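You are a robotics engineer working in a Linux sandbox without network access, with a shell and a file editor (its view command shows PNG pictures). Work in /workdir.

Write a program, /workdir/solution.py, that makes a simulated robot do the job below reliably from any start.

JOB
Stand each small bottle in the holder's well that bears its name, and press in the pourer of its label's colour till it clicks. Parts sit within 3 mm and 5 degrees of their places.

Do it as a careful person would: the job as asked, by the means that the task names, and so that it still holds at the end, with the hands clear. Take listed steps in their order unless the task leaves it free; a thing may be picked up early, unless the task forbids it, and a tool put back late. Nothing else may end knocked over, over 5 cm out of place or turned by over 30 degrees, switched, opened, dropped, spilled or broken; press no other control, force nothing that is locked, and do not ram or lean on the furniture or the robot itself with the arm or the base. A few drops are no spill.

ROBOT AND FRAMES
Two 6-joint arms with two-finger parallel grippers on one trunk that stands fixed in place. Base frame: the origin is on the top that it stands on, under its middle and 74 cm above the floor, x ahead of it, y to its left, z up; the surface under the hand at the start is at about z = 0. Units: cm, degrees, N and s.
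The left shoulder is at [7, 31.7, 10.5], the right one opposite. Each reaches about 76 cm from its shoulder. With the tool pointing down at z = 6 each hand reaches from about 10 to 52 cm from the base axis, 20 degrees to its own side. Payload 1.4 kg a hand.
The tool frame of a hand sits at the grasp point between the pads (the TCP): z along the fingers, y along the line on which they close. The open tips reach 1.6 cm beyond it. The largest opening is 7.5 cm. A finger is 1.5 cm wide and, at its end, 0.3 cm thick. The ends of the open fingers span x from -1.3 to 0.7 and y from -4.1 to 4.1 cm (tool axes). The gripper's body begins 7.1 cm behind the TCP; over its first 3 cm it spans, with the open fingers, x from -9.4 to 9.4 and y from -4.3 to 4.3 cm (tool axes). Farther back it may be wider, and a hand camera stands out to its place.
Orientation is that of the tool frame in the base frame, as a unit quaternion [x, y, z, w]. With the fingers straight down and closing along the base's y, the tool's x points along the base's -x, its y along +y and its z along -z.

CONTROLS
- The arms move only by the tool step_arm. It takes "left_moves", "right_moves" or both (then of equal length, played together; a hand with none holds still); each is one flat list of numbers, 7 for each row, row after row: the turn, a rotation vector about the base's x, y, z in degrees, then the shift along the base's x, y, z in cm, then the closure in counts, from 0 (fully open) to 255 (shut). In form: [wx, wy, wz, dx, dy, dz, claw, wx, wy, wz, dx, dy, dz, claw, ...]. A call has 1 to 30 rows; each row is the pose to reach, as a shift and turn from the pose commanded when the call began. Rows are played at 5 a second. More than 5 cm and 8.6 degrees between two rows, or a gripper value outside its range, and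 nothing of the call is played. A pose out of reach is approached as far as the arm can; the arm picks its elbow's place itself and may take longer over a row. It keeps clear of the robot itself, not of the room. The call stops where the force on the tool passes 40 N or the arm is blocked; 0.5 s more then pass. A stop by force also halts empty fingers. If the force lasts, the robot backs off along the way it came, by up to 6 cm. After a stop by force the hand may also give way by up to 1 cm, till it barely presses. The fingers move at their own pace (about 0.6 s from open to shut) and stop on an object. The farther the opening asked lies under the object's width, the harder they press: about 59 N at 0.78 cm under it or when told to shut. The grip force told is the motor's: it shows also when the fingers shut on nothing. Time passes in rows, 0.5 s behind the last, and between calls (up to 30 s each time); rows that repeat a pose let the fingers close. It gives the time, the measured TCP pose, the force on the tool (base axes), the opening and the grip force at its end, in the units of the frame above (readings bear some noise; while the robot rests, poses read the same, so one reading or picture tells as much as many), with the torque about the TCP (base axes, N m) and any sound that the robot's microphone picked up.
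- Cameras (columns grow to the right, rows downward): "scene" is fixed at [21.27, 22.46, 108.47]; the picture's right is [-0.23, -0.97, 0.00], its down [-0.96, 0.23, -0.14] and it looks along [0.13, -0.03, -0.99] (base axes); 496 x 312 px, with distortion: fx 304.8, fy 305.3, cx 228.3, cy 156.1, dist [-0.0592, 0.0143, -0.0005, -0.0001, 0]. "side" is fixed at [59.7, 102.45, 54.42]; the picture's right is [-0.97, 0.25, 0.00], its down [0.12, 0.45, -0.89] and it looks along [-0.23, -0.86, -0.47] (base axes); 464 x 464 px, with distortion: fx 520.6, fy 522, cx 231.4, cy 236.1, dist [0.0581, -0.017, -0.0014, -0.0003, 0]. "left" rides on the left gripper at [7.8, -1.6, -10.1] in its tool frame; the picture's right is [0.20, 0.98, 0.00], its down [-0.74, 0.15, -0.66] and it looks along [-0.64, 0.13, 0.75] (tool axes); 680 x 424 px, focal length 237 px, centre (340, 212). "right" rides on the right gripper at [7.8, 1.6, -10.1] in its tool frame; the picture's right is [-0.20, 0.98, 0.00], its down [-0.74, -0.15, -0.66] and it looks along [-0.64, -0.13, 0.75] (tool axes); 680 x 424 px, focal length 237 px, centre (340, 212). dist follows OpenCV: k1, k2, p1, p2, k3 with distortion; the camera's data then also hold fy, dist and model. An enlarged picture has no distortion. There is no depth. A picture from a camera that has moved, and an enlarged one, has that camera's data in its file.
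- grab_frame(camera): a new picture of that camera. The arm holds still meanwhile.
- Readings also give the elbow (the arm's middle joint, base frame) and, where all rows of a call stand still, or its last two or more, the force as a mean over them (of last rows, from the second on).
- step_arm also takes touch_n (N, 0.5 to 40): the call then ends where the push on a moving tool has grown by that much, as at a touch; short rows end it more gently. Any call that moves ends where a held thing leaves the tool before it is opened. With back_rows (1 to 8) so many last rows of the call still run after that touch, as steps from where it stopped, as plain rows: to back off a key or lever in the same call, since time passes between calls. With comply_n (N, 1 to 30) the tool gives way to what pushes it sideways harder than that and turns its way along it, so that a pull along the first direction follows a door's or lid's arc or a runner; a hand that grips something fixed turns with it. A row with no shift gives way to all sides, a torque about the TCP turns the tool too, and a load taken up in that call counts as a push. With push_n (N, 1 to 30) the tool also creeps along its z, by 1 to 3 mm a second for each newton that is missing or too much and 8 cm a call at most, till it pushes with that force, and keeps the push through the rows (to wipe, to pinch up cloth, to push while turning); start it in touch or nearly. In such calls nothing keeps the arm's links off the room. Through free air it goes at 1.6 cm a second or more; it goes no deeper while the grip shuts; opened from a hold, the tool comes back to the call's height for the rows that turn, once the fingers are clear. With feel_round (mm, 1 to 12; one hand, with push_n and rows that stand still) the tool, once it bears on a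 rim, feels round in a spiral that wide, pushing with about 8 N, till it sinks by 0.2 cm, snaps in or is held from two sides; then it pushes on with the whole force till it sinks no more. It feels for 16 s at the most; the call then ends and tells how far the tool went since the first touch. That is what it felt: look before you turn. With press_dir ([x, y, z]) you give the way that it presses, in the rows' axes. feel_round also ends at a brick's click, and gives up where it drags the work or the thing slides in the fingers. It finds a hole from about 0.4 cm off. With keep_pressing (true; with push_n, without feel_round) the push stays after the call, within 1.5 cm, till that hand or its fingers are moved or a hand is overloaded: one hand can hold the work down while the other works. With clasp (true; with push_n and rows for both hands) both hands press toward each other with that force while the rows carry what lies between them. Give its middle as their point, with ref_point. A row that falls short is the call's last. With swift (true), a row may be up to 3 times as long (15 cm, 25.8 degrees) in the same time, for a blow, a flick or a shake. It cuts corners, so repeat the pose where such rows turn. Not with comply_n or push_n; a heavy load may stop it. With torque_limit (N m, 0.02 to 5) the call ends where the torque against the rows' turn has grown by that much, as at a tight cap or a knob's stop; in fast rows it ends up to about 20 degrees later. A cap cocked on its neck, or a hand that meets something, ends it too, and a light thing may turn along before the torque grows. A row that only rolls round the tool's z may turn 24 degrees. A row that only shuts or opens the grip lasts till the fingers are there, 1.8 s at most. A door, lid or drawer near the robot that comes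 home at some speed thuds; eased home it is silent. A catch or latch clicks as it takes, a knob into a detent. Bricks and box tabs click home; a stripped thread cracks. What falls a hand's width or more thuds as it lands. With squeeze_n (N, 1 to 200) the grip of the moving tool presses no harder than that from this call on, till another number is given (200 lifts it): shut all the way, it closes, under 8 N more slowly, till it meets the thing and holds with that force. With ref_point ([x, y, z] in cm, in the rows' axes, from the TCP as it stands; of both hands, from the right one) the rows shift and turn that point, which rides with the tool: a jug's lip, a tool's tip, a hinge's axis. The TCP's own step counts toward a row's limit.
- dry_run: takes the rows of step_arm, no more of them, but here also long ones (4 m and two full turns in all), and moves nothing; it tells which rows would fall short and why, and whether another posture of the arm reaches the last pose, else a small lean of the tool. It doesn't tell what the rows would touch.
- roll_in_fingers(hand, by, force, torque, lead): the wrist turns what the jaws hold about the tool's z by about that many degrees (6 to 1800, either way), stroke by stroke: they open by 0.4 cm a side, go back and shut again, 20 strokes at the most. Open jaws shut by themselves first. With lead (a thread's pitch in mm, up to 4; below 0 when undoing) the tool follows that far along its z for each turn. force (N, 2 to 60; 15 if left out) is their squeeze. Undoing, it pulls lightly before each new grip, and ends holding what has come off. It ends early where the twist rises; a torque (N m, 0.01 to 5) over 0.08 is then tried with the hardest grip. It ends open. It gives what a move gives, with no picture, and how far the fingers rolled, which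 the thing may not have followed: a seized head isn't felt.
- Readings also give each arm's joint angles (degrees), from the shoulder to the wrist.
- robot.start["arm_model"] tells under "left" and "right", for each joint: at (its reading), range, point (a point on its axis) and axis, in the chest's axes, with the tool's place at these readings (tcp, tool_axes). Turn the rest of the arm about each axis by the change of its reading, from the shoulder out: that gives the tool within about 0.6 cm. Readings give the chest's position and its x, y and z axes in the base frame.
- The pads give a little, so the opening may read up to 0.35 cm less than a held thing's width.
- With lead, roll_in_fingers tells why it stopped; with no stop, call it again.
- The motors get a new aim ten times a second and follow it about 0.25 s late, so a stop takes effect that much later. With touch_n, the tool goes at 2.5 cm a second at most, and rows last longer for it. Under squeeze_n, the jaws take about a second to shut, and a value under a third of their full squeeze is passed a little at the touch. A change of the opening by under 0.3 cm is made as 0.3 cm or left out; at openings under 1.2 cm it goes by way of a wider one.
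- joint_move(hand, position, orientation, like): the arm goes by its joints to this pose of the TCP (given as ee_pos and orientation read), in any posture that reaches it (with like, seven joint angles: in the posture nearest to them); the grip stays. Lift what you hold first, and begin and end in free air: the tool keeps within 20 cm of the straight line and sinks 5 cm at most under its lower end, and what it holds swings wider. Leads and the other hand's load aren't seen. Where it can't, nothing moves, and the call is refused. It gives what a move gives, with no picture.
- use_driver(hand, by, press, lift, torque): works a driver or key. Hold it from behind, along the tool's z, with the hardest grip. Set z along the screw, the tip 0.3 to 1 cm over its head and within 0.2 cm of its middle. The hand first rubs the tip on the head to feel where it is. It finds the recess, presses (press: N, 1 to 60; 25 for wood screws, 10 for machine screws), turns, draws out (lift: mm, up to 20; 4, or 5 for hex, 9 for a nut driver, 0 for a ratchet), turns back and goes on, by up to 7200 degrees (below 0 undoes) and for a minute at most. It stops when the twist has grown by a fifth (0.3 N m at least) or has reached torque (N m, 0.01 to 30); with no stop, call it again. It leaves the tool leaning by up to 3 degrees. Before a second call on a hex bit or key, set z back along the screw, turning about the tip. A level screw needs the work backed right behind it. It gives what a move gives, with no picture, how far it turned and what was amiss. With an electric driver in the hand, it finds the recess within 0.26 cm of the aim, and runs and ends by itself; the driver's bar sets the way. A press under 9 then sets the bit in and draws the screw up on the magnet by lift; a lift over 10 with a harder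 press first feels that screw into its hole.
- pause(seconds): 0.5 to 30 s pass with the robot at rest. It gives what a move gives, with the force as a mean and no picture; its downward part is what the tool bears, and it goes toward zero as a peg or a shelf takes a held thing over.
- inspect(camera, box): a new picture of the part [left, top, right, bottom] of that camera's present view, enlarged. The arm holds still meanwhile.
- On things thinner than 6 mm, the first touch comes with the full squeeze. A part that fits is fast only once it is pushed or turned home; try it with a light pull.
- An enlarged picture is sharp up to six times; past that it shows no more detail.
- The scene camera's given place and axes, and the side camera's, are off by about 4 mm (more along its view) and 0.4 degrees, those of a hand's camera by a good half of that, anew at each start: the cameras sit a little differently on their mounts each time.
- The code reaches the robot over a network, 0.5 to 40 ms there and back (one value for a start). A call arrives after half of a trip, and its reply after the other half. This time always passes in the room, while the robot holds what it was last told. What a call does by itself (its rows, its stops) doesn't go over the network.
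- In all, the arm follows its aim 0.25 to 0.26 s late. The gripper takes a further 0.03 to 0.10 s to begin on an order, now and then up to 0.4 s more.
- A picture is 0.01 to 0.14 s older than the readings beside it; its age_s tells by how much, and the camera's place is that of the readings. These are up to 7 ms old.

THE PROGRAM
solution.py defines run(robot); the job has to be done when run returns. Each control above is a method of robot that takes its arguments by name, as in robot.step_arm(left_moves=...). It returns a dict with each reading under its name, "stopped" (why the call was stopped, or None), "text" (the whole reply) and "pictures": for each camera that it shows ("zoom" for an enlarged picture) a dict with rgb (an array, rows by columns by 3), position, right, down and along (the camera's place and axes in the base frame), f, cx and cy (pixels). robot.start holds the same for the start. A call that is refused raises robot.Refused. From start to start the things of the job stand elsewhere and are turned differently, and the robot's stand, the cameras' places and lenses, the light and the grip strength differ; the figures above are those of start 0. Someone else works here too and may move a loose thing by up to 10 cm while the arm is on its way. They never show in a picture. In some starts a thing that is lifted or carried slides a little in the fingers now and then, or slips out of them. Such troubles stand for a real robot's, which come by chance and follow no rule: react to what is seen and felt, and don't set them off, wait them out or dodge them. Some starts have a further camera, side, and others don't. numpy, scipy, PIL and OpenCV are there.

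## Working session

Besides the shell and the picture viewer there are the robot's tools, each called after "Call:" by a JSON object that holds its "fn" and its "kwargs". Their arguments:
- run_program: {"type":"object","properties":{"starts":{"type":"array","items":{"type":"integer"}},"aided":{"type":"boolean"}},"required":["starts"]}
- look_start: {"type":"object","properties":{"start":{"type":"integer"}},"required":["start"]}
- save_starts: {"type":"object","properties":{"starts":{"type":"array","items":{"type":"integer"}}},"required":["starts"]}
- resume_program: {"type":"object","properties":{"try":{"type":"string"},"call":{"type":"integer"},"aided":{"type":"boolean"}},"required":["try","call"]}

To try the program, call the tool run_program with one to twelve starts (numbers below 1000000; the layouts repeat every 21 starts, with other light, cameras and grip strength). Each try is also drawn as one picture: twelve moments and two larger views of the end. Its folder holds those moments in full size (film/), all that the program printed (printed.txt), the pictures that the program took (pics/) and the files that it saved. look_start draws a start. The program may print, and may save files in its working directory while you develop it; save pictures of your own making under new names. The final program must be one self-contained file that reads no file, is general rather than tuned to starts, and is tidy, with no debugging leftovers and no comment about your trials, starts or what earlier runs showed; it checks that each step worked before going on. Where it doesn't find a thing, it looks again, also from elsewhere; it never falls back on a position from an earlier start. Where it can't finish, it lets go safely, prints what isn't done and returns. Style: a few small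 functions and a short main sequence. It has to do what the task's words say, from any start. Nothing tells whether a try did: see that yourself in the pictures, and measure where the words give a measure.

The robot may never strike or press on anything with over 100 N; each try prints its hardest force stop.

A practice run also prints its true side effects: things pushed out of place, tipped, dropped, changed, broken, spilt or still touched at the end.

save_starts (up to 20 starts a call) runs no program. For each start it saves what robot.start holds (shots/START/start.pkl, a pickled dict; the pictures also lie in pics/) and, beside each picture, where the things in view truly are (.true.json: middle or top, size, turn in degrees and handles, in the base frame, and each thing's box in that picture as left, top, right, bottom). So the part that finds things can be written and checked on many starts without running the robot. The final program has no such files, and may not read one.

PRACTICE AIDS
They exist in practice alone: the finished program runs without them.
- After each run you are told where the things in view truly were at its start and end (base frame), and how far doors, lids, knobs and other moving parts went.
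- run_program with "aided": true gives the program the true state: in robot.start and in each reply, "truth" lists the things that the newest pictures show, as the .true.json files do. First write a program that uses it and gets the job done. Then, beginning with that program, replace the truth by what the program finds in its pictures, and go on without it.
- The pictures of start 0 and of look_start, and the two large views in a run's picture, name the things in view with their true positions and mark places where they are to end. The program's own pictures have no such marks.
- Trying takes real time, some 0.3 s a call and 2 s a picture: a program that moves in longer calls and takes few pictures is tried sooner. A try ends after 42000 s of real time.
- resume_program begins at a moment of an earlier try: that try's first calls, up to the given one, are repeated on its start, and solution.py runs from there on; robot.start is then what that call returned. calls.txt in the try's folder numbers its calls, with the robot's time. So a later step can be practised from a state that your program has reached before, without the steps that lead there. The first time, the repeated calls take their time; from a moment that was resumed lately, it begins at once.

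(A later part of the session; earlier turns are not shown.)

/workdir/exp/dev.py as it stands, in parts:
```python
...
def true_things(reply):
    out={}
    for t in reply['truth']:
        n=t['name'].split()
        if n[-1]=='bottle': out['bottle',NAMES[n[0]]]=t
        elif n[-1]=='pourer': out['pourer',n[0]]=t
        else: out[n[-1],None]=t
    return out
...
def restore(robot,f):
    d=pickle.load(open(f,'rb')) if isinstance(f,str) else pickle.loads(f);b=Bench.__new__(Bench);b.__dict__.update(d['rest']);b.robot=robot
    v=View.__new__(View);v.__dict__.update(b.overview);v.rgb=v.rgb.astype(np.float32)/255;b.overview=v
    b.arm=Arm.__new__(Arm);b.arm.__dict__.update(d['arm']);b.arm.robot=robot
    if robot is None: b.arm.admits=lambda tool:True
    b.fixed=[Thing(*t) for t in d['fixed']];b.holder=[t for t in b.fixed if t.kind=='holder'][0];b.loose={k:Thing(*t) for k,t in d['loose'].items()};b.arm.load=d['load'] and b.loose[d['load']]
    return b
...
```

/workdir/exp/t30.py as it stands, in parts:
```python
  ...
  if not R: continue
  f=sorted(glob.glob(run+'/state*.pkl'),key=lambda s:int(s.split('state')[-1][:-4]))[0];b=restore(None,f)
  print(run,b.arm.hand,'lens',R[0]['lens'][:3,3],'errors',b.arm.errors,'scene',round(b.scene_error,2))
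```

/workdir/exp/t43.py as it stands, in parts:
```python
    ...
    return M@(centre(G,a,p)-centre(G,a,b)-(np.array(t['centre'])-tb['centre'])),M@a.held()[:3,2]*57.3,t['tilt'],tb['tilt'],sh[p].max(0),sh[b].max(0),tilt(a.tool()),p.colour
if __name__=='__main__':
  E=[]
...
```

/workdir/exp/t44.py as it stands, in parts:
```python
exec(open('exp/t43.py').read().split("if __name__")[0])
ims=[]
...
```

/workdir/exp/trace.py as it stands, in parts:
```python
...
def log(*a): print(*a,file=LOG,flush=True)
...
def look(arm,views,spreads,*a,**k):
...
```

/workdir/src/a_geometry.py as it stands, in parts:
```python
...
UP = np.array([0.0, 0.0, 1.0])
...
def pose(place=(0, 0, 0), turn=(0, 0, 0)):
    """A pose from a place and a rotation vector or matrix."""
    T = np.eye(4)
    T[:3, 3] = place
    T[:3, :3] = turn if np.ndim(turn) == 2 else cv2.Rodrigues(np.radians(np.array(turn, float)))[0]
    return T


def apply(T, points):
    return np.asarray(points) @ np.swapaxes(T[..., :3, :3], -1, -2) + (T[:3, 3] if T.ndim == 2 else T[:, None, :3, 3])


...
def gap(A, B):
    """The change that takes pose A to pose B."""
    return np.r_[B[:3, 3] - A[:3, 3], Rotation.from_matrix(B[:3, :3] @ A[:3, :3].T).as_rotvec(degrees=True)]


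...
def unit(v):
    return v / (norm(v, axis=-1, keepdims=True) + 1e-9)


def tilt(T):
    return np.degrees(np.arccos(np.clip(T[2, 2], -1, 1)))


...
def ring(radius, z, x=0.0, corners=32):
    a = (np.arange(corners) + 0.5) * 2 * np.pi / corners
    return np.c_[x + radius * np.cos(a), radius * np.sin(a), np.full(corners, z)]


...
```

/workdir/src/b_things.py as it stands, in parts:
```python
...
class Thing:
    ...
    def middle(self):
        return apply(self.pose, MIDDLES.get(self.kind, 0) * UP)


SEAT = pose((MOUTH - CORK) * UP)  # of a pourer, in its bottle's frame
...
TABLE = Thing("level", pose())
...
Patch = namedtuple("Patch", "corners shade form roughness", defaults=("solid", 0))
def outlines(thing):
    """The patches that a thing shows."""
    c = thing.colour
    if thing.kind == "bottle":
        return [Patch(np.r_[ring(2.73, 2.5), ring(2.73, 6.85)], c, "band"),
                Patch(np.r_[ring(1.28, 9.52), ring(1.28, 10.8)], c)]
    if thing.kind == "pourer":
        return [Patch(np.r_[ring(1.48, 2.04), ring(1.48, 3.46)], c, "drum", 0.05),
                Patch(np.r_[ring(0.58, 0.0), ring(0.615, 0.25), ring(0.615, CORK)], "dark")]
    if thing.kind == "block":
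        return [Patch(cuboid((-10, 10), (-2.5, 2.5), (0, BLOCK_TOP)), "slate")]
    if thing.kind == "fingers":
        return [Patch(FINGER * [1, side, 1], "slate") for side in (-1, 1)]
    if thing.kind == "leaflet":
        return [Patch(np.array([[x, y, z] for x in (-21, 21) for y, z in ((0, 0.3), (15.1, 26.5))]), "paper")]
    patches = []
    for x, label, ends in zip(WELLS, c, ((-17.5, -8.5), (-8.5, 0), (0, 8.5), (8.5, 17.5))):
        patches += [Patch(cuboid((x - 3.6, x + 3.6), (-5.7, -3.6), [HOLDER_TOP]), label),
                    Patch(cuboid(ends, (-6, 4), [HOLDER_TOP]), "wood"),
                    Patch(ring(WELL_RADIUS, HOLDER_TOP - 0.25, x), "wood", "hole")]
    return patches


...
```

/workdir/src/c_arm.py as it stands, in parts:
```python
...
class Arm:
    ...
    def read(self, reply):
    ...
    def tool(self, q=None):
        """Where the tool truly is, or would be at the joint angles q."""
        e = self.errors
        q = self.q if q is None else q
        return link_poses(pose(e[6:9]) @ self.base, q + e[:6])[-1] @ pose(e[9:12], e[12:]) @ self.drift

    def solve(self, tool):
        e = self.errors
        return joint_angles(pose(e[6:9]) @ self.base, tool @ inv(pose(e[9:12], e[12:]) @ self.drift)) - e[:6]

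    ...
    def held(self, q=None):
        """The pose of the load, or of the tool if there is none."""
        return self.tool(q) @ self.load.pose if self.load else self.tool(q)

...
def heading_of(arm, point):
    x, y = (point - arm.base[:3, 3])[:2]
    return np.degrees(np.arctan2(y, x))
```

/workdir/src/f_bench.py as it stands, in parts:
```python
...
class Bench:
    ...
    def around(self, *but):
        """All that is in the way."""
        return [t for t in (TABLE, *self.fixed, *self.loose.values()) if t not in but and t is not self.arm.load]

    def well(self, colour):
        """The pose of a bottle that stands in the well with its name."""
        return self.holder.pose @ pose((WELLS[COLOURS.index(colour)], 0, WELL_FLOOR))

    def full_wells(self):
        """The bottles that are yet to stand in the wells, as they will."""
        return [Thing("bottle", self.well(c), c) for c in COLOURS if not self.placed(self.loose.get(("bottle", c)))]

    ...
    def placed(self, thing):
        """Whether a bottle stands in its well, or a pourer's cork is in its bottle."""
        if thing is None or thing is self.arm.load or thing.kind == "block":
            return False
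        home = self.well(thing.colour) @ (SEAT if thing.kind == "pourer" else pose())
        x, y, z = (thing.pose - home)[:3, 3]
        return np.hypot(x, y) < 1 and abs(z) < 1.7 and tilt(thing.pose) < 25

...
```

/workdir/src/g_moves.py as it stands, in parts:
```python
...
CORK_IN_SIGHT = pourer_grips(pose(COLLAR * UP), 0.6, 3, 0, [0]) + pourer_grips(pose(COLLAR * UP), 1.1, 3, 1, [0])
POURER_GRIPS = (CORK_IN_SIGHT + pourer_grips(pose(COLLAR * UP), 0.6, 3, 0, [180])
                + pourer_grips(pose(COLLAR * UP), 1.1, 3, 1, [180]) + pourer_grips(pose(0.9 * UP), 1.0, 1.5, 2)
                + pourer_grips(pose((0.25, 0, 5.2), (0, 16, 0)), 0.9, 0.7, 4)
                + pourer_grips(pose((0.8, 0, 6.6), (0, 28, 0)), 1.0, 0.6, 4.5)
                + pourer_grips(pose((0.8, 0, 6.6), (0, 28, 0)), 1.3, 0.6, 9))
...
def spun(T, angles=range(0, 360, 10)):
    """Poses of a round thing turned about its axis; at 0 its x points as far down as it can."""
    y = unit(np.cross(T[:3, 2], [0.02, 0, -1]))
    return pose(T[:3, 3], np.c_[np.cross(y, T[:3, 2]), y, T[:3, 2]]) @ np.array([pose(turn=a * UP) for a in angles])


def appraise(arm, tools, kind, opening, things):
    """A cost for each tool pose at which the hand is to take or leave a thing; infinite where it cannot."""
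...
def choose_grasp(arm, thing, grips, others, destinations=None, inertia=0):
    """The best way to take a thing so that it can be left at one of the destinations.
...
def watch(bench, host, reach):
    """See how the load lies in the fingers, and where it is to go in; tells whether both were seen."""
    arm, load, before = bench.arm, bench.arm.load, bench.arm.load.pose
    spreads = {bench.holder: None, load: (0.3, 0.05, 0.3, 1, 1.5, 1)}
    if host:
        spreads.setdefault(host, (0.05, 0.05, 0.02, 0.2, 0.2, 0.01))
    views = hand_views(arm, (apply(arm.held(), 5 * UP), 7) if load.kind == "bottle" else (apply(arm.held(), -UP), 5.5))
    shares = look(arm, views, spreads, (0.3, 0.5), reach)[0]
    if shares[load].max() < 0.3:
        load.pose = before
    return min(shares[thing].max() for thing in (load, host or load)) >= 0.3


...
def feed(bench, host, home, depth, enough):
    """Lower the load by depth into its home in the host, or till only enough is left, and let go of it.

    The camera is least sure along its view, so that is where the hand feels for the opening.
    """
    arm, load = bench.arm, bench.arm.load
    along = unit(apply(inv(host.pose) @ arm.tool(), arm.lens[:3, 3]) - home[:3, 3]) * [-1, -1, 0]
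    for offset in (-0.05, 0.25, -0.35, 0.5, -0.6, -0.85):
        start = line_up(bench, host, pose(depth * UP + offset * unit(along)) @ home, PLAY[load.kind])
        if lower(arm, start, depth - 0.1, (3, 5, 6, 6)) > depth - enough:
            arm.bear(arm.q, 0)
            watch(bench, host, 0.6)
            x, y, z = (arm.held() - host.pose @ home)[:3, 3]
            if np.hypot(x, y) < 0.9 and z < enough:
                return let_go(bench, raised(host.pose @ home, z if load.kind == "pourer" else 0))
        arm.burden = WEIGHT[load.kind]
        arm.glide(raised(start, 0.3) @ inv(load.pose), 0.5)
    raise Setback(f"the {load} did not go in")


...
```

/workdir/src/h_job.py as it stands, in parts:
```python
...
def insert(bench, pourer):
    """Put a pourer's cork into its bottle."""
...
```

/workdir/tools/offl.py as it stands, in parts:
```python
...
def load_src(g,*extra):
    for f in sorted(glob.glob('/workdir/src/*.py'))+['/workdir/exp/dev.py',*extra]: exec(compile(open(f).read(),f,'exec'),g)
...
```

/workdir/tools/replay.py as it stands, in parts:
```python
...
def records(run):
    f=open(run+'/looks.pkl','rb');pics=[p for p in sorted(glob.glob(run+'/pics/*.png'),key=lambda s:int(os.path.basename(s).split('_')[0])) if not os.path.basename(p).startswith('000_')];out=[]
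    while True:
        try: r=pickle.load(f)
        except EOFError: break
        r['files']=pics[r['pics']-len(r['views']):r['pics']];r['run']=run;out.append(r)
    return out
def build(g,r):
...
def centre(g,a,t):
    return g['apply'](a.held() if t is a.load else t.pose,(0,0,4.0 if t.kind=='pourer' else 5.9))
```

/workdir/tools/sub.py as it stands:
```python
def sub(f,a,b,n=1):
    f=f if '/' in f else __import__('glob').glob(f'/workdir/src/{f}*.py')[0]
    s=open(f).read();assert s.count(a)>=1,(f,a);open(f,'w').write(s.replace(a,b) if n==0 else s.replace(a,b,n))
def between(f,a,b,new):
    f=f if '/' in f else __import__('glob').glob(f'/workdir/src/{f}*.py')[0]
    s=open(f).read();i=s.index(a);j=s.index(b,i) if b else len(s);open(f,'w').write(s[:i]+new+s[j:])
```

View /workdir/v/m.jpg

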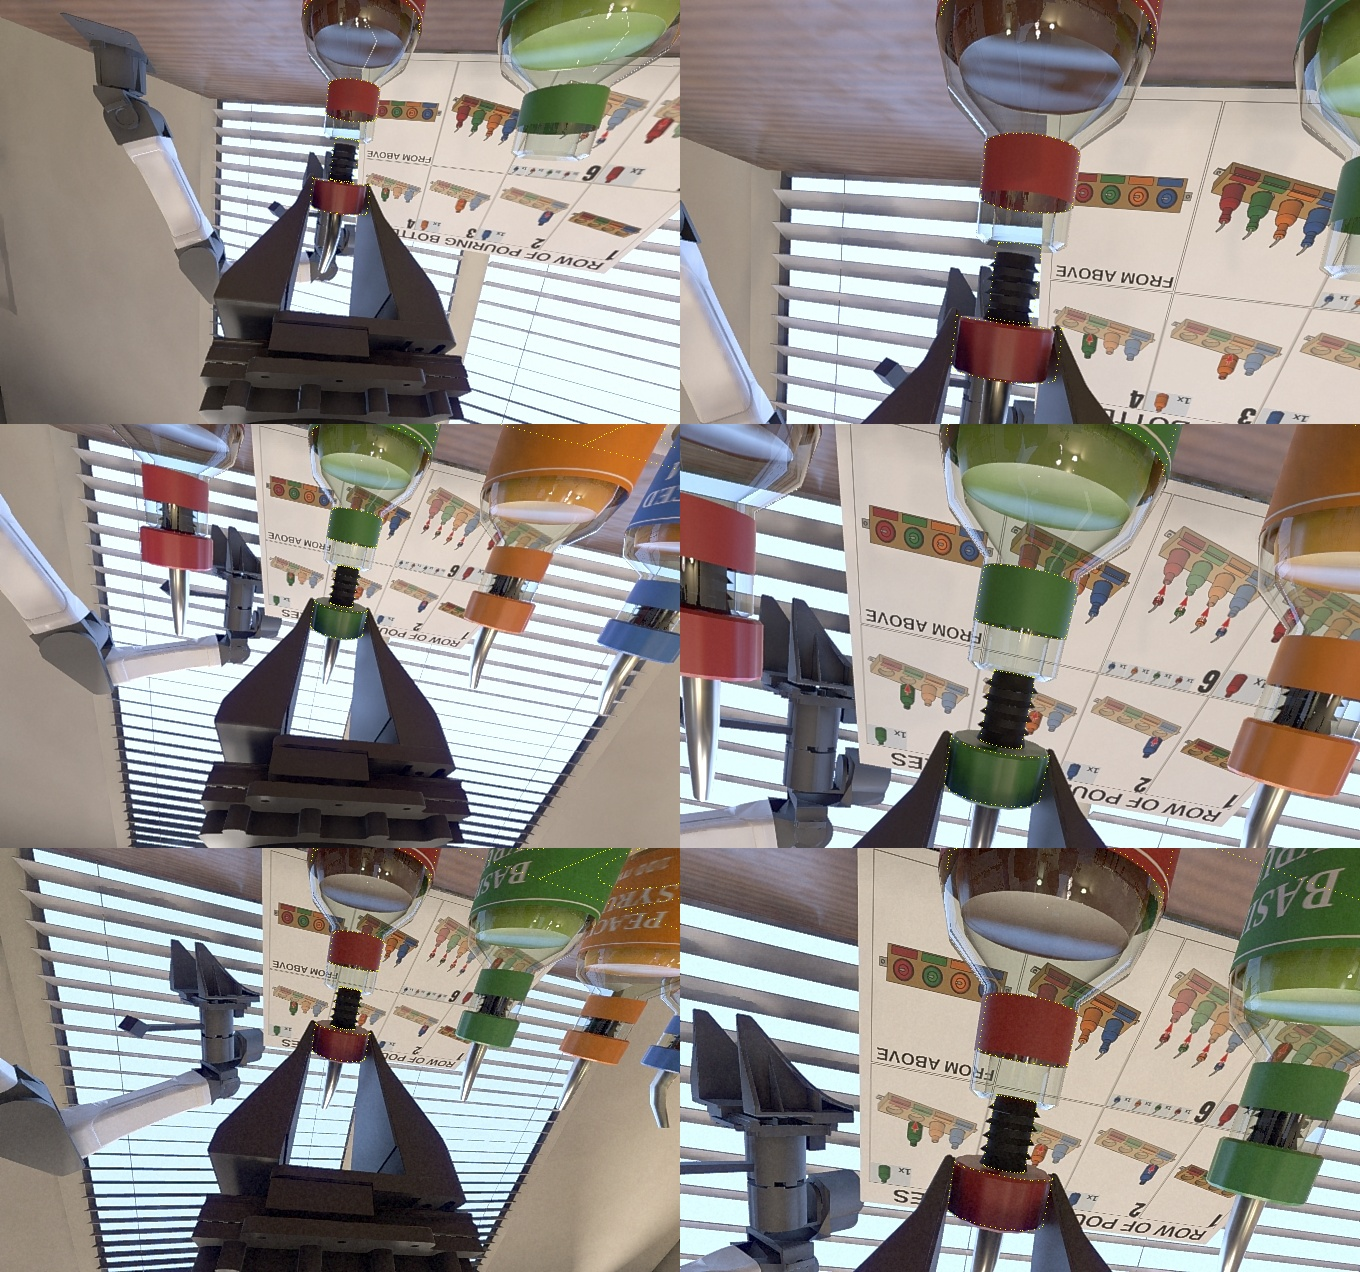

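```bash
cd /workdir; cat > exp/t45.py <<'E'
exec(open('exp/t43.py').read().split("if __name__")[0])
ARMS={}
def arm_of(run):
    if run not in ARMS: ARMS[run]=restore(None,sorted(glob.glob(run+'/state*.pkl'))[0]).arm
    return ARMS[run]
import functools
def replay(seq,n=3,hand=(0.3,0.5),load=(0.3,0.05,0.3,1,1.5,1),fresh=False,which=slice(None)):
    A=arm_of(seq[0]['run']);A.drift=np.eye(4);out=[]
    _,_,sp=build(G,seq[0]);a0=build(G,seq[0]);sp=a0[2];A.load=p=a0[0].load;b=[t for t in sp if t.kind=='bottle'][0];sp[p]=load;p0=p.pose;b0=b.pose
    for k,r in enumerate(seq[:min(n,len(seq)-1)]):
        vs=build(G,r)[1];A.q=r['q']
        if fresh: A.drift=np.eye(4);p.pose=p0;b.pose=b0
        ax=A.tool()[:3,2]*[1,1,0];M=np.array([unit(ax),np.cross(UP,unit(ax)),UP]);T=true_things(r)
        err=lambda:M@(centre(G,A,p)-centre(G,A,b)-(np.array(T['pourer',p.colour]['centre'])-T['bottle',p.colour]['centre']))
        if k==0: pre=err()
        look(A,vs[which],sp,hand,1.0 if k==0 or fresh else 0.4)
    return pre,err(),M@A.held()[:3,2]*57.3,180-tilt(A.tool())
def bench(tag,**k):
    R=[]
    for seq in cases:
        try: pre,e,tl,lean=replay(seq,**k)
        except KeyError: continue
        R.append([pre[0],e[0],e[1],e[2],tl[0],lean])
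    R=np.array(R);lo=R[:,5]<74
    f=lambda X:f'pre {X[:,0].mean():.2f}±{X[:,0].std():.2f} along {X[:,1].mean():.2f}±{X[:,1].std():.2f} [{X[:,1].min():.2f},{X[:,1].max():.2f}] across ±{X[:,2].std():.2f} tilt {X[:,4].mean():.1f}'
    print(f'{tag:12s}',f(R[lo]),'|',f(R[~lo]),flush=True);return R
E
cat > /tmp/x.py <<'E'
exec(open('exp/t45.py').read())
bench('base')
bench('n1',n=1)
bench('fresh',fresh=True)
bench('zoom only',which=slice(1,2))
_o=outlines
def outlines(t): return _o(t)[1:] if t.kind=='bottle' else _o(t)
bench('no label')
def outlines(t): return [_o(t)[0],_o(t)[1]._replace(form='band')] if t.kind=='bottle' else _o(t)
bench('neck band')
E
time python3 - < /tmp/x.py
```

```text
base         pre -0.15±0.14 along -0.32±0.29 [-1.49,0.31] across ±0.07 tilt -1.2 | pre -0.20±0.09 along 0.08±0.12 [-0.09,0.36] across ±0.08 tilt 0.1
n1           pre -0.15±0.14 along -0.23±0.12 [-0.58,0.06] across ±0.06 tilt -1.3 | pre -0.20±0.09 along -0.14±0.09 [-0.28,0.12] across ±0.04 tilt 0.2
fresh        pre -0.15±0.14 along -0.19±0.21 [-1.23,0.27] across ±0.06 tilt -0.3 | pre -0.20±0.09 along -0.13±0.33 [-0.87,0.27] across ±0.07 tilt -0.0
zoom only    pre -0.15±0.14 along -0.30±0.26 [-1.41,0.26] across ±0.06 tilt -0.3 | pre -0.20±0.09 along -0.07±0.25 [-0.77,0.31] across ±0.08 tilt 0.2
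no label     pre -0.15±0.14 along -0.39±0.24 [-1.42,0.16] across ±0.07 tilt -1.0 | pre -0.20±0.09 along -0.20±0.19 [-0.62,0.26] across ±0.08 tilt -0.5
neck band    pre -0.15±0.14 along -0.14±0.29 [-1.41,0.38] across ±0.08 tilt -1.5 | pre -0.20±0.09 along 0.05±0.12 [-0.11,0.33] across ±0.08 tilt -0.2
real	1m56.486s
user	1m53.421s
sys	0m3.108s
```

```bash
cd /workdir; cat > /tmp/x.py <<'E'
exec(open('exp/t45.py').read())
_l=look
def look(A,vs,sp,*a):
    t0=A.tool();p0=A.load.pose;r=_l(A,vs,sp,*a);print('    hand',M_@gap(t0,A.tool())[:3],M_@gap(t0,A.tool())[3:],'load',gap(p0,A.load.pose));return r
for run,i in (('42',108),('42',129),('60',143),('50',88)):
    seq=[s for s in cases for r in s if r['run'].endswith(run) and r['id']==i][0]
    ax=seq[0]['tool'][:3,2]*[1,1,0];M_=np.array([unit(ax),np.cross(UP,unit(ax)),UP])
    print(run,replay(seq,4))
    A=arm_of(seq[0]['run'])
    for r in seq[:4]:
        A.drift=np.eye(4);A.q=r['q'];T=true_things(r);c=seq[0]['things'][1][2];p0=seq[0]['things'][1][1]
        print('   raw',r['id'],M_@(apply(A.tool()@p0,4*UP)-T['pourer',c]['centre']),A.q.round(1))
E
time python3 - < /tmp/x.py
```

```text
    hand [-0.32  0.08 -0.22] [-0.01  0.65 -0.06] load [-0.18  0.07  0.41 -0.36 -1.65  0.53]
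    hand [-0.19 -0.01  0.1 ] [-0.21  0.72 -0.03] load [ 0.47 -0.01 -0.65 -0.22 -0.09  0.4 ]
    hand [ 0.01 -0.05 -0.03] [ 0.03  0.39 -0.03] load [ 0.33 -0.02 -0.39 -0.02  0.74  0.1 ]
    hand [ 0.05 -0.08  0.02] [-0.01  0.15 -0.02] load [-0.73  0.08  0.93 -0.48 -1.96  0.75]
42 (array([-0.1 , -0.07,  0.33]), array([-0.45, -0.05,  0.07]), array([-1.86, -0.05, 57.27]), np.float64(59.01994055749104))
   raw 106 [-0.07 -0.54  0.33] [-18.5 -49.1  46.  -49.2 -39.  -32. ]
   raw 107 [-0.02 -0.54  0.31] [-18.6 -48.3  49.1 -51.3 -38.7 -31.8]
   raw 108 [-0.04 -0.49  0.34] [-21.5 -47.9  50.2 -55.2 -36.6 -28.6]
   raw 109 [-0.09 -0.42  0.27] [-21.3 -46.8  50.4 -57.1 -37.2 -27.1]
    hand [-0.26 -0.03 -0.09] [-0.21  0.51  0.01] load [ 0.1   0.08  0.31 -0.26 -2.51  0.65]
    hand [-0.2  -0.09 -0.01] [ 0.03  0.63 -0.  ] load [ 0.    0.01 -0.   -0.05 -1.11  0.13]
    hand [-0.1   0.04  0.  ] [-0.07  0.38  0.4 ] load [ 0.04 -0.01 -0.05 -0.07 -0.6   0.19]
    hand [0.08 0.02 0.01] [-0.03  0.06 -0.  ] load [-0.    0.01 -0.01 -0.17 -0.9   0.35]
42 (array([-0.16, -0.02,  0.4 ]), array([-0.9 , -0.08,  0.08]), array([-1.85, -0.89, 57.26]), np.float64(67.15885529592438))
   raw 127 [-0.2  -0.54  0.4 ] [  8.3 -46.9  52.6 -63.4 -54.  -30. ]
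   raw 128 [-0.25 -0.46  0.41] [  7.  -44.9  54.2 -63.7 -51.7 -30.3]
   raw 129 [-0.2  -0.47  0.45] [  6.9 -44.3  54.5 -64.8 -51.7 -29.6]
   raw 130 [-0.29 -0.52  0.39] [  6.  -44.8  54.6 -65.8 -50.9 -29.2]
    hand [-0.36  0.02 -0.08] [-0.13  0.75  0.09] load [ 0.02  0.08  0.02 -0.34 -1.49  0.88]
    hand [-0.19 -0.12  0.05] [ 0.29  0.44 -0.08] load [-0.03  0.04  0.05 -0.21 -1.48  0.56]
    hand [-0.17  0.01  0.03] [-0.03  0.5  -0.02] load [-0.    0.02  0.   -0.18 -0.7   0.51]
    hand [ 0.11 -0.03  0.01] [-0.11  0.12  0.01] load [-0.01  0.01  0.01 -0.11 -0.39  0.25]
60 (array([-0.13, -0.08,  0.24]), array([-0.72, -0.02,  0.15]), array([-2.09, -0.08, 57.26]), np.float64(66.28170256865694))
   raw 141 [ 0.09 -0.41  0.24] [-43.9 -35.1  50.9 -83.    4.9  -1.7]
   raw 142 [ 0.16 -0.36  0.21] [-43.1 -32.6  53.5 -87.7   3.2  -1.1]
   raw 143 [ 0.15 -0.34  0.17] [-43.3 -31.8  53.5 -87.9   4.4   0.5]
   raw 144 [ 0.22 -0.28  0.17] [-43.2 -31.6  53.6 -88.9   4.5   0.8]
    hand [-0.27 -0.06 -0.11] [0.17 0.73 0.01] load [-0.04 -0.01  0.26  0.02 -1.15 -0.29]
    hand [-0.23  0.03  0.  ] [0.41 0.56 0.11] load [ 0.    0.03 -0.01 -0.14 -0.63  0.16]
    hand [-0.01  0.11  0.06] [-0.04  0.33  0.07] load [ 0.04  0.03 -0.06 -0.21 -0.48  0.42]
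    hand [-0.03 -0.05 -0.04] [0.05 0.1  0.1 ] load [-0.    0.01  0.01 -0.12 -0.24  0.09]
50 (array([-0.16,  0.24,  0.28]), array([-0.75,  0.22,  0.05]), array([-0.83, -1.1 , 57.28]), np.float64(68.53658052973252))
   raw 86 [-0.51 -0.38  0.28] [ 10.4 -40.7  56.1 -82.6  28.3  11. ]
   raw 87 [-0.53 -0.39  0.25] [ 11.  -40.1  57.9 -84.4  27.6  10.5]
   raw 88 [-0.6  -0.53  0.28] [ 10.9 -39.4  58.  -85.5  27.9  10.5]
   raw 89 [-0.6  -0.46  0.23] [ 11.  -39.2  58.1 -85.8  27.3  10.1]
real	0m3.183s
user	0m3.146s
sys	0m0.121s
```

```bash
cd /workdir; sed -i "s/across ±{X\[:,2\].std():.2f}/across ±{X[:,2].std():.2f} z {X[:,3].mean():.2f}±{X[:,3].std():.2f}/; s/pre {X\[:,0\].mean():.2f}±{X\[:,0\].std():.2f} //" exp/t45.py; cat > /tmp/x.py <<'E'
exec(open('exp/t45.py').read())
bench('.1',hand=(0.1,0.2),load=(0.1,0.03,0.1,0.5,0.7,0.5))
bench('.05',hand=(0.05,0.1),load=(0.05,0.02,0.05,0.3,0.4,0.3))
bench('.03',hand=(0.03,0.05),load=(0.03,0.02,0.03,0.2,0.3,0.2))
E
cat > /tmp/y.py <<'E'
exec(open('exp/t45.py').read())
_o=outlines
def outlines(t): return [_o(t)[0],_o(t)[1]._replace(form='band')] if t.kind=='bottle' else _o(t)
bench('band .1',hand=(0.1,0.2),load=(0.1,0.03,0.1,0.5,0.7,0.5))
bench('band .05',hand=(0.05,0.1),load=(0.05,0.02,0.05,0.3,0.4,0.3))
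bench('band .03',hand=(0.03,0.05),load=(0.03,0.02,0.03,0.2,0.3,0.2))
E
python3 - < /tmp/x.py & python3 - < /tmp/y.py; wait
```

```text
.1           along -0.17±0.13 [-0.51,0.16] across ±0.06 z 0.06±0.04 tilt -0.2 | along -0.08±0.07 [-0.17,0.03] across ±0.07 z 0.04±0.05 tilt 0.1
band .1      along -0.04±0.13 [-0.40,0.26] across ±0.07 z 0.03±0.04 tilt -0.3 | along -0.07±0.06 [-0.19,0.03] across ±0.06 z 0.06±0.05 tilt -0.1
.05          along -0.19±0.12 [-0.45,0.11] across ±0.06 z 0.04±0.04 tilt 0.3 | along -0.18±0.07 [-0.33,-0.08] across ±0.07 z 0.02±0.05 tilt 0.1
band .05     along -0.09±0.13 [-0.34,0.24] across ±0.06 z 0.02±0.04 tilt 0.3 | along -0.16±0.07 [-0.32,-0.06] across ±0.06 z 0.03±0.05 tilt 0.1
.03          along -0.20±0.13 [-0.53,0.01] across ±0.07 z 0.05±0.11 tilt 0.5 | along -0.21±0.08 [-0.40,-0.12] across ±0.10 z 0.01±0.05 tilt 0.1
band .03     along -0.14±0.14 [-0.49,0.21] across ±0.07 z 0.04±0.11 tilt 0.5 | along -0.19±0.07 [-0.38,-0.10] across ±0.10 z 0.02±0.05 tilt 0.1
```

```bash
cd /workdir; cat > /tmp/y.py <<'E'
exec(open('exp/t45.py').read())
_o=outlines
def outlines(t): return [_o(t)[0],_o(t)[1]._replace(form='drum')] if t.kind=='bottle' else _o(t)
bench('drum .1',hand=(0.1,0.2),load=(0.1,0.03,0.1,0.5,0.7,0.5))
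bench('drum .1 n8',n=8,hand=(0.1,0.2),load=(0.1,0.03,0.1,0.5,0.7,0.5))
E
cat > /tmp/x.py <<'E'
from tools.offl import *
from tools.replay import *
load_src(globals());G=globals()
_o=outlines
cs=[r for run in sorted(glob.glob('runs/03*')) if os.path.exists(run+'/looks.pkl') for r in records(run) if r['by'] in('refine','watch') and r['truth'] and any(t[0]=='bottle' and (t[4] or t[3] is not None and t[3][3]==0.5) for t in r['things'])]
print(len(cs))
for form in ('solid','drum'):
    def outlines(t): return [_o(t)[0],_o(t)[1]._replace(form=form)] if t.kind=='bottle' else _o(t)
    E={'refine':[],'watch':[]}
    for r in cs[::2]:
        a,vs,sp=build(G,r);b=[t for t in sp if t.kind=='bottle' and (t is a.load or sp[t][3]==0.5)][0];T=true_things(r)
        if ('bottle',b.colour) not in T: continue
        sh=look(a,vs,sp,*r['args'])[0][b].max(0)
        ax=a.tool()[:3,2]*[1,1,0];M=np.array([unit(ax),np.cross(UP,unit(ax)),UP])
        P=a.held() if b is a.load else b.pose
        E[r['by']].append(np.r_[M@(centre(G,a,b)-T['bottle',b.colour]['centre']),abs(tilt(P)-T['bottle',b.colour]['tilt']),sh])
    for k,v in E.items(): print(form,k,len(v),np.mean(v,0),np.std(v,0))
E
python3 - < /tmp/x.py & python3 - < /tmp/y.py; wait
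```

```text
drum .1      along -0.04±0.13 [-0.40,0.26] across ±0.07 z 0.03±0.04 tilt -0.3 | along -0.07±0.06 [-0.19,0.03] across ±0.06 z 0.06±0.05 tilt -0.1
drum .1 n8   along -0.04±0.12 [-0.29,0.26] across ±0.07 z 0.03±0.05 tilt -0.0 | along -0.06±0.07 [-0.19,0.07] across ±0.07 z 0.06±0.05 tilt 0.1
379
solid refine 99 [-0.07 -0.07 -0.    0.37  0.84  0.74] [0.49 0.47 0.01 0.16 0.07 0.14]
solid watch 91 [-0.07 -0.03 -0.02  0.51  0.89  0.73] [0.45 0.44 0.04 0.62 0.07 0.18]
drum refine 99 [-0.07 -0.07 -0.    0.39  0.84  0.73] [0.49 0.47 0.01 0.18 0.07 0.14]
drum watch 91 [-0.11 -0.03  0.01  0.71  0.89  0.73] [0.45 0.44 0.05 0.78 0.06 0.16]
```

```bash
cd /workdir; cat > /tmp/e.py <<'E'
import sys;sys.path.insert(0,'tools')
from sub import *
sub('b','Patch(np.r_[ring(1.28, 9.52), ring(1.28, 10.8)], c)]','Patch(np.r_[ring(1.28, 9.52), ring(1.28, 10.8)], c, "drum")]')
sub('g','''    spreads = {bench.holder: None, load: (0.3, 0.05, 0.3, 1, 1.5, 1)}
''','''    doubt = 0.1 if host and host.kind == "bottle" else 0.3  # a level view tells depth worse than the joints do
    spreads = {bench.holder: None, load: doubt * np.array([1, 0.25, 1, 4, 6, 4])}
''')
sub('g','look(arm, views, spreads, (0.3, 0.5), reach)[0]','look(arm, views, spreads, (doubt, 2 * doubt), reach)[0]')
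sub('g','(-0.05, 0.25, -0.35, 0.5, -0.6, -0.85)','(-0.05, 0.25, -0.35, 0.55, -0.65)')
E
python3 /tmp/e.py; grep '^== survey\|^saved' runs/032_start42/log.txt | cut -c1-420 | head -12; cat > /tmp/x.py <<'E'
from tools.offl import *
load_src(globals());G=globals()
import re
run='runs/032_start42'
for n,tag in re.findall(r'saved (\d+) (\w+)',open(run+'/log.txt').read()):
    b=restore(None,f'{run}/state{n}.pkl')
    if tag in('set_aside','insert'):
        out=[]
        for c in ('red','green'):
            p=b.loose['pourer',c]
            if b.placed(p): continue
            others,seats=b.around(p,TABLE),spun(b.well(c)@SEAT)
            g=choose_grasp(b.arm,p,CORK_IN_SIGHT,others+b.full_wells(),seats);g0=choose_grasp(b.arm,p,CORK_IN_SIGHT,others+b.full_wells());g2=choose_grasp(b.arm,p,POURER_GRIPS,others)
            out.append(f'{c} {p.middle().round(0)} ax {p.pose[:3,2].round(1)} straight {g.cost:.1f} pick {g0.cost:.1f} any {g2.cost:.1f}')
        print(n,tag,*out,sep=' | ')
E
python3 - < /tmp/x.py
```

```text
== survey 47s | None block [23.5 32.3 -0. ] 0 | blue bottle [64.2 38.4  6. ] 0 | orange bottle [22.6 46.9  6. ] 0 | green bottle [14.7 -2.8  6. ] 0 | red bottle [35.6 12.7  6. ] 0 | blue pourer [45.8 19.3  1.5] 90 | orange pourer [55.8 44.5  1.5] 90 | green pourer [53.9 41.2  1.5] 90 | red pourer [44.6 27.   1.5] 90
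saved 37 set_aside
saved 41 back_out
== survey 38s | None block [23.5 32.3 -0. ] 0 | blue bottle [64.2 38.4  6. ] 0 | orange bottle [22.6 46.9  6. ] 0 | green bottle [14.7 -2.8  6. ] 0 | red bottle [35.6 12.7  6. ] 0 | blue pourer [42.9 14.4  1.5] 90 | orange pourer [55.8 44.5  1.5] 90 | green pourer [53.9 41.2  1.5] 90 | red pourer [44.6 27.   1.5] 90
saved 65 set_aside
saved 94 set_aside
saved 119 set_aside
saved 143 set_aside
saved 167 set_aside
saved 191 set_aside
saved 214 stand
saved 256 stand
37 | set_aside | red [45. 27.  1.] ax [-0.3 -1.   0. ] straight inf pick 12.0 any 6.1 | green [54. 41.  1.] ax [-0.5  0.9  0. ] straight 12.4 pick 8.4 any 3.2
65 | set_aside | red [45. 27.  2.] ax [-0.3 -1.   0. ] straight inf pick 10.8 any 5.8 | green [54. 41.  1.] ax [-0.5  0.9  0. ] straight 12.3 pick 8.4 any 3.2
94 | set_aside | red [45. 27.  2.] ax [-0.3 -1.   0. ] straight inf pick 10.7 any 5.8 | green [54. 41.  2.] ax [-0.4  0.9  0. ] straight 2.8 pick 1.8 any 1.8
119 | set_aside | red [48. 26.  1.] ax [-0.1 -1.   0. ] straight 10.9 pick 1.4 any 1.4 | green [54. 41.  2.] ax [-0.4  0.9  0. ] straight 2.6 pick 1.6 any 1.6
143 | set_aside | red [47. 26.  2.] ax [-0. -1. -0.] straight 17.8 pick 2.0 any 1.1 | green [54. 41.  2.] ax [-0.4  0.9  0. ] straight 2.7 pick 1.7 any 1.7
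167 | set_aside | red [48. 26.  2.] ax [-0. -1. -0.] straight inf pick 1.9 any 1.2 | green [54. 41.  2.] ax [-0.4  0.9  0. ] straight 2.6 pick 1.6 any 1.6
191 | set_aside | red [49. 26.  2.] ax [ 0. -1. -0.] straight inf pick 1.6 any 1.4 | green [54. 41.  2.] ax [-0.4  0.9  0. ] straight 2.6 pick 1.6 any 1.6
401 | insert | red [34. 47.  2.] ax [-0.5  0.9 -0. ] straight 2.9 pick 1.3 any 1.3 | green [54. 41.  2.] ax [-0.4  0.9  0. ] straight 2.6 pick 1.2 any 1.2
471 | insert | red [34. 47.  2.] ax [-0.5  0.9 -0. ] straight 3.0 pick 1.3 any 1.3 | green [54. 41.  2.] ax [-0.4  0.9  0. ] straight 2.7 pick 1.6 any 1.6
537 | insert | red [35. 47.  1.] ax [-0.4  0.9 -0. ] straight 2.6 pick 0.9 any 0.9 | green [54. 41.  2.] ax [-0.4  0.9  0. ] straight 2.7 pick 1.6 any 1.6
541 | insert | red [35. 47.  1.] ax [-0.4  0.9 -0. ] straight 2.5 pick 0.9 any 0.9 | green [53. 40.  2.] ax [-0.8  0.6  0. ] straight inf pick inf any 0.7
657 | set_aside | green [53. 40.  2.] ax [-0.8  0.6  0. ] straight inf pick inf any 0.7
684 | insert | green [38. 51.  2.] ax [-0.4  0.9  0. ] straight 3.1 pick 0.9 any 0.9
```

```bash
cd /workdir; cat > /tmp/x.py <<'E'
from tools.offl import *
load_src(globals());G=globals()
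run='runs/032_start42'
for n,c in ((119,'red'),(167,'red'),(401,'red'),(541,'green')):
    b=restore(None,f'{run}/state{n}.pkl');p=b.loose['pourer',c];a=b.arm
    others,seats=b.around(p,TABLE)+b.full_wells(),spun(b.well(c)@SEAT)
    print(n,p.middle(),p.pose[:3,2],'heading',heading_of(a,p.middle()))
    for g in CORK_IN_SIGHT[:11]:
        tools=spun(p.pose@g.part)@inv(g.held)
        cs=appraise(a,tools,'pourer',5.2,others);i=cs.argmin();held=inv(tools[i])@p.pose
        print('  lean',round(np.degrees(np.arccos(-held[2,2]))),'pick',cs.min().round(1),'dest',appraise(a,seats@inv(held),'pourer',5,others).min().round(1),'dest, no strays',appraise(a,seats@inv(held),'pourer',5,[t for t in others if t not in b.loose.values() or b.placed(t)]).min().round(1),a.solve(tools[i]).round())
E
python3 - < /tmp/x.py
```

```text
119 [48.13 25.54  1.5 ] [-0.07 -1.    0.  ] heading -6.074419766344424
  lean 70 pick 8.6 dest 1.9 dest, no strays 1.9 [-19.  42. -14. -25.  20. -74.]
  lean 30 pick inf dest 0.6 dest, no strays 0.6 [-27.  67. -35.   0.  53. -48.]
  lean 40 pick inf dest 0.6 dest, no strays 0.6 [-26.  59. -27. -10.  46. -57.]
  lean 50 pick inf dest 0.7 dest, no strays 0.7 [-24.  52. -21. -17.  37. -64.]
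  lean 60 pick inf dest 1.2 dest, no strays 1.2 [-22.  46. -17. -22.  29. -69.]
  lean 80 pick 0.7 dest inf dest, no strays inf [-15.  39. -12. -27.  10. -78.]
  lean 90 pick 0.6 dest inf dest, no strays inf [-12.  36. -10. -29.   0. -82.]
  lean 100 pick 0.6 dest inf dest, no strays inf [ -7.  35. -10. -29. -10. -86.]
  lean 110 pick 1.7 dest inf dest, no strays inf [ -3.  35. -10. -28. -20. -90.]
  lean 120 pick inf dest inf dest, no strays inf [  1.  37. -11. -26. -30. -95.]
  lean 130 pick inf dest inf dest, no strays inf [   5.   40.  -13.  -22.  -40. -101.]
167 [47.51 25.65  1.51] [-0.02 -1.   -0.  ] heading -6.0033862897662305
  lean 70 pick inf dest inf dest, no strays inf [-19.  42. -14. -24.  19. -71.]
  lean 30 pick inf dest 0.6 dest, no strays 0.6 [-27.  69. -39.   5.  51. -45.]
  lean 40 pick inf dest 0.6 dest, no strays 0.6 [-26.  60. -30.  -6.  44. -53.]
  lean 50 pick inf dest 0.8 dest, no strays 0.8 [-25.  53. -23. -14.  37. -60.]
  lean 60 pick inf dest 1.2 dest, no strays 1.2 [-22.  47. -18. -20.  28. -66.]
  lean 80 pick 1.2 dest inf dest, no strays inf [-16.  38. -11. -27.  10. -75.]
  lean 90 pick 1.3 dest inf dest, no strays inf [-12.  35.  -9. -29.   0. -79.]
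  lean 100 pick 1.1 dest inf dest, no strays inf [ -8.  34.  -7. -30. -10. -83.]
  lean 110 pick 4.1 dest inf dest, no strays inf [ -4.  33.  -7. -30. -20. -87.]
  lean 120 pick inf dest inf dest, no strays inf [  1.  34.  -7. -29. -30. -92.]
  lean 130 pick inf dest inf dest, no strays inf [  5.  36.  -8. -26. -40. -97.]
401 [34.44 46.92  1.5 ] [-0.45  0.89 -0.  ] heading 30.721921800586692
  lean 70 pick 0.8 dest 1.9 dest, no strays 1.9 [ 48.  24.  15. -35. -19.  69.]
  lean 30 pick inf dest 0.6 dest, no strays 0.6 [ 57.  51.  -1. -11. -49.  41.]
  lean 40 pick inf dest 0.6 dest, no strays 0.6 [ 56.  43.   4. -20. -43.  50.]
  lean 50 pick inf dest 0.7 dest, no strays 0.7 [ 54.  36.   8. -26. -36.  57.]
  lean 60 pick 1.0 dest 1.2 dest, no strays 1.2 [ 51.  30.  12. -31. -28.  63.]
  lean 80 pick 0.6 dest inf dest, no strays inf [ 43.  20.  17. -37. -10.  74.]
  lean 90 pick 0.5 dest inf dest, no strays inf [ 39.  17.  19. -39.  -0.  79.]
  lean 100 pick 1.2 dest inf dest, no strays inf [ 33.  15.  20. -39.  10.  84.]
  lean 110 pick inf dest inf dest, no strays inf [ 28.  15.  20. -38.  20.  89.]
  lean 120 pick inf dest inf dest, no strays inf [ 23.  16.  20. -37.  30.  95.]
  lean 130 pick inf dest inf dest, no strays inf [ 18.  19.  18. -33.  40. 102.]
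541 [53.29 40.04  1.5 ] [-0.83  0.56  0.01] heading 11.961886231084055
  lean 70 pick inf dest 1.6 dest, no strays 1.6 [ 22.  34.   0. -47. -16. 125.]
  lean 30 pick inf dest 0.6 dest, no strays 0.6 [  31.   36.   27. -100.  -51.  132.]
  lean 40 pick inf dest 0.6 dest, no strays 0.6 [ 29.  33.  22. -84. -43. 127.]
  lean 50 pick inf dest 0.6 dest, no strays 0.6 [ 27.  31.  16. -70. -34. 125.]
  lean 60 pick inf dest 1.0 dest, no strays 1.0 [ 25.  32.   9. -58. -25. 125.]
  lean 80 pick inf dest 6.8 dest, no strays 6.8 [ 19.  38. -10. -35.  -7. 127.]
  lean 90 pick inf dest inf dest, no strays inf [ 16.  44. -23. -22.   1. 130.]
  lean 100 pick inf dest inf dest, no strays inf [ 13.  53. -40.  -7.   8. 133.]
  lean 110 pick inf dest inf dest, no strays inf [ 10.  nan  nan  nan  15. 137.]
  lean 120 pick inf dest inf dest, no strays inf [  8.  nan  nan  nan  21. 142.]
  lean 130 pick inf dest inf dest, no strays inf [  6.  nan  nan  nan  25. 148.]
```

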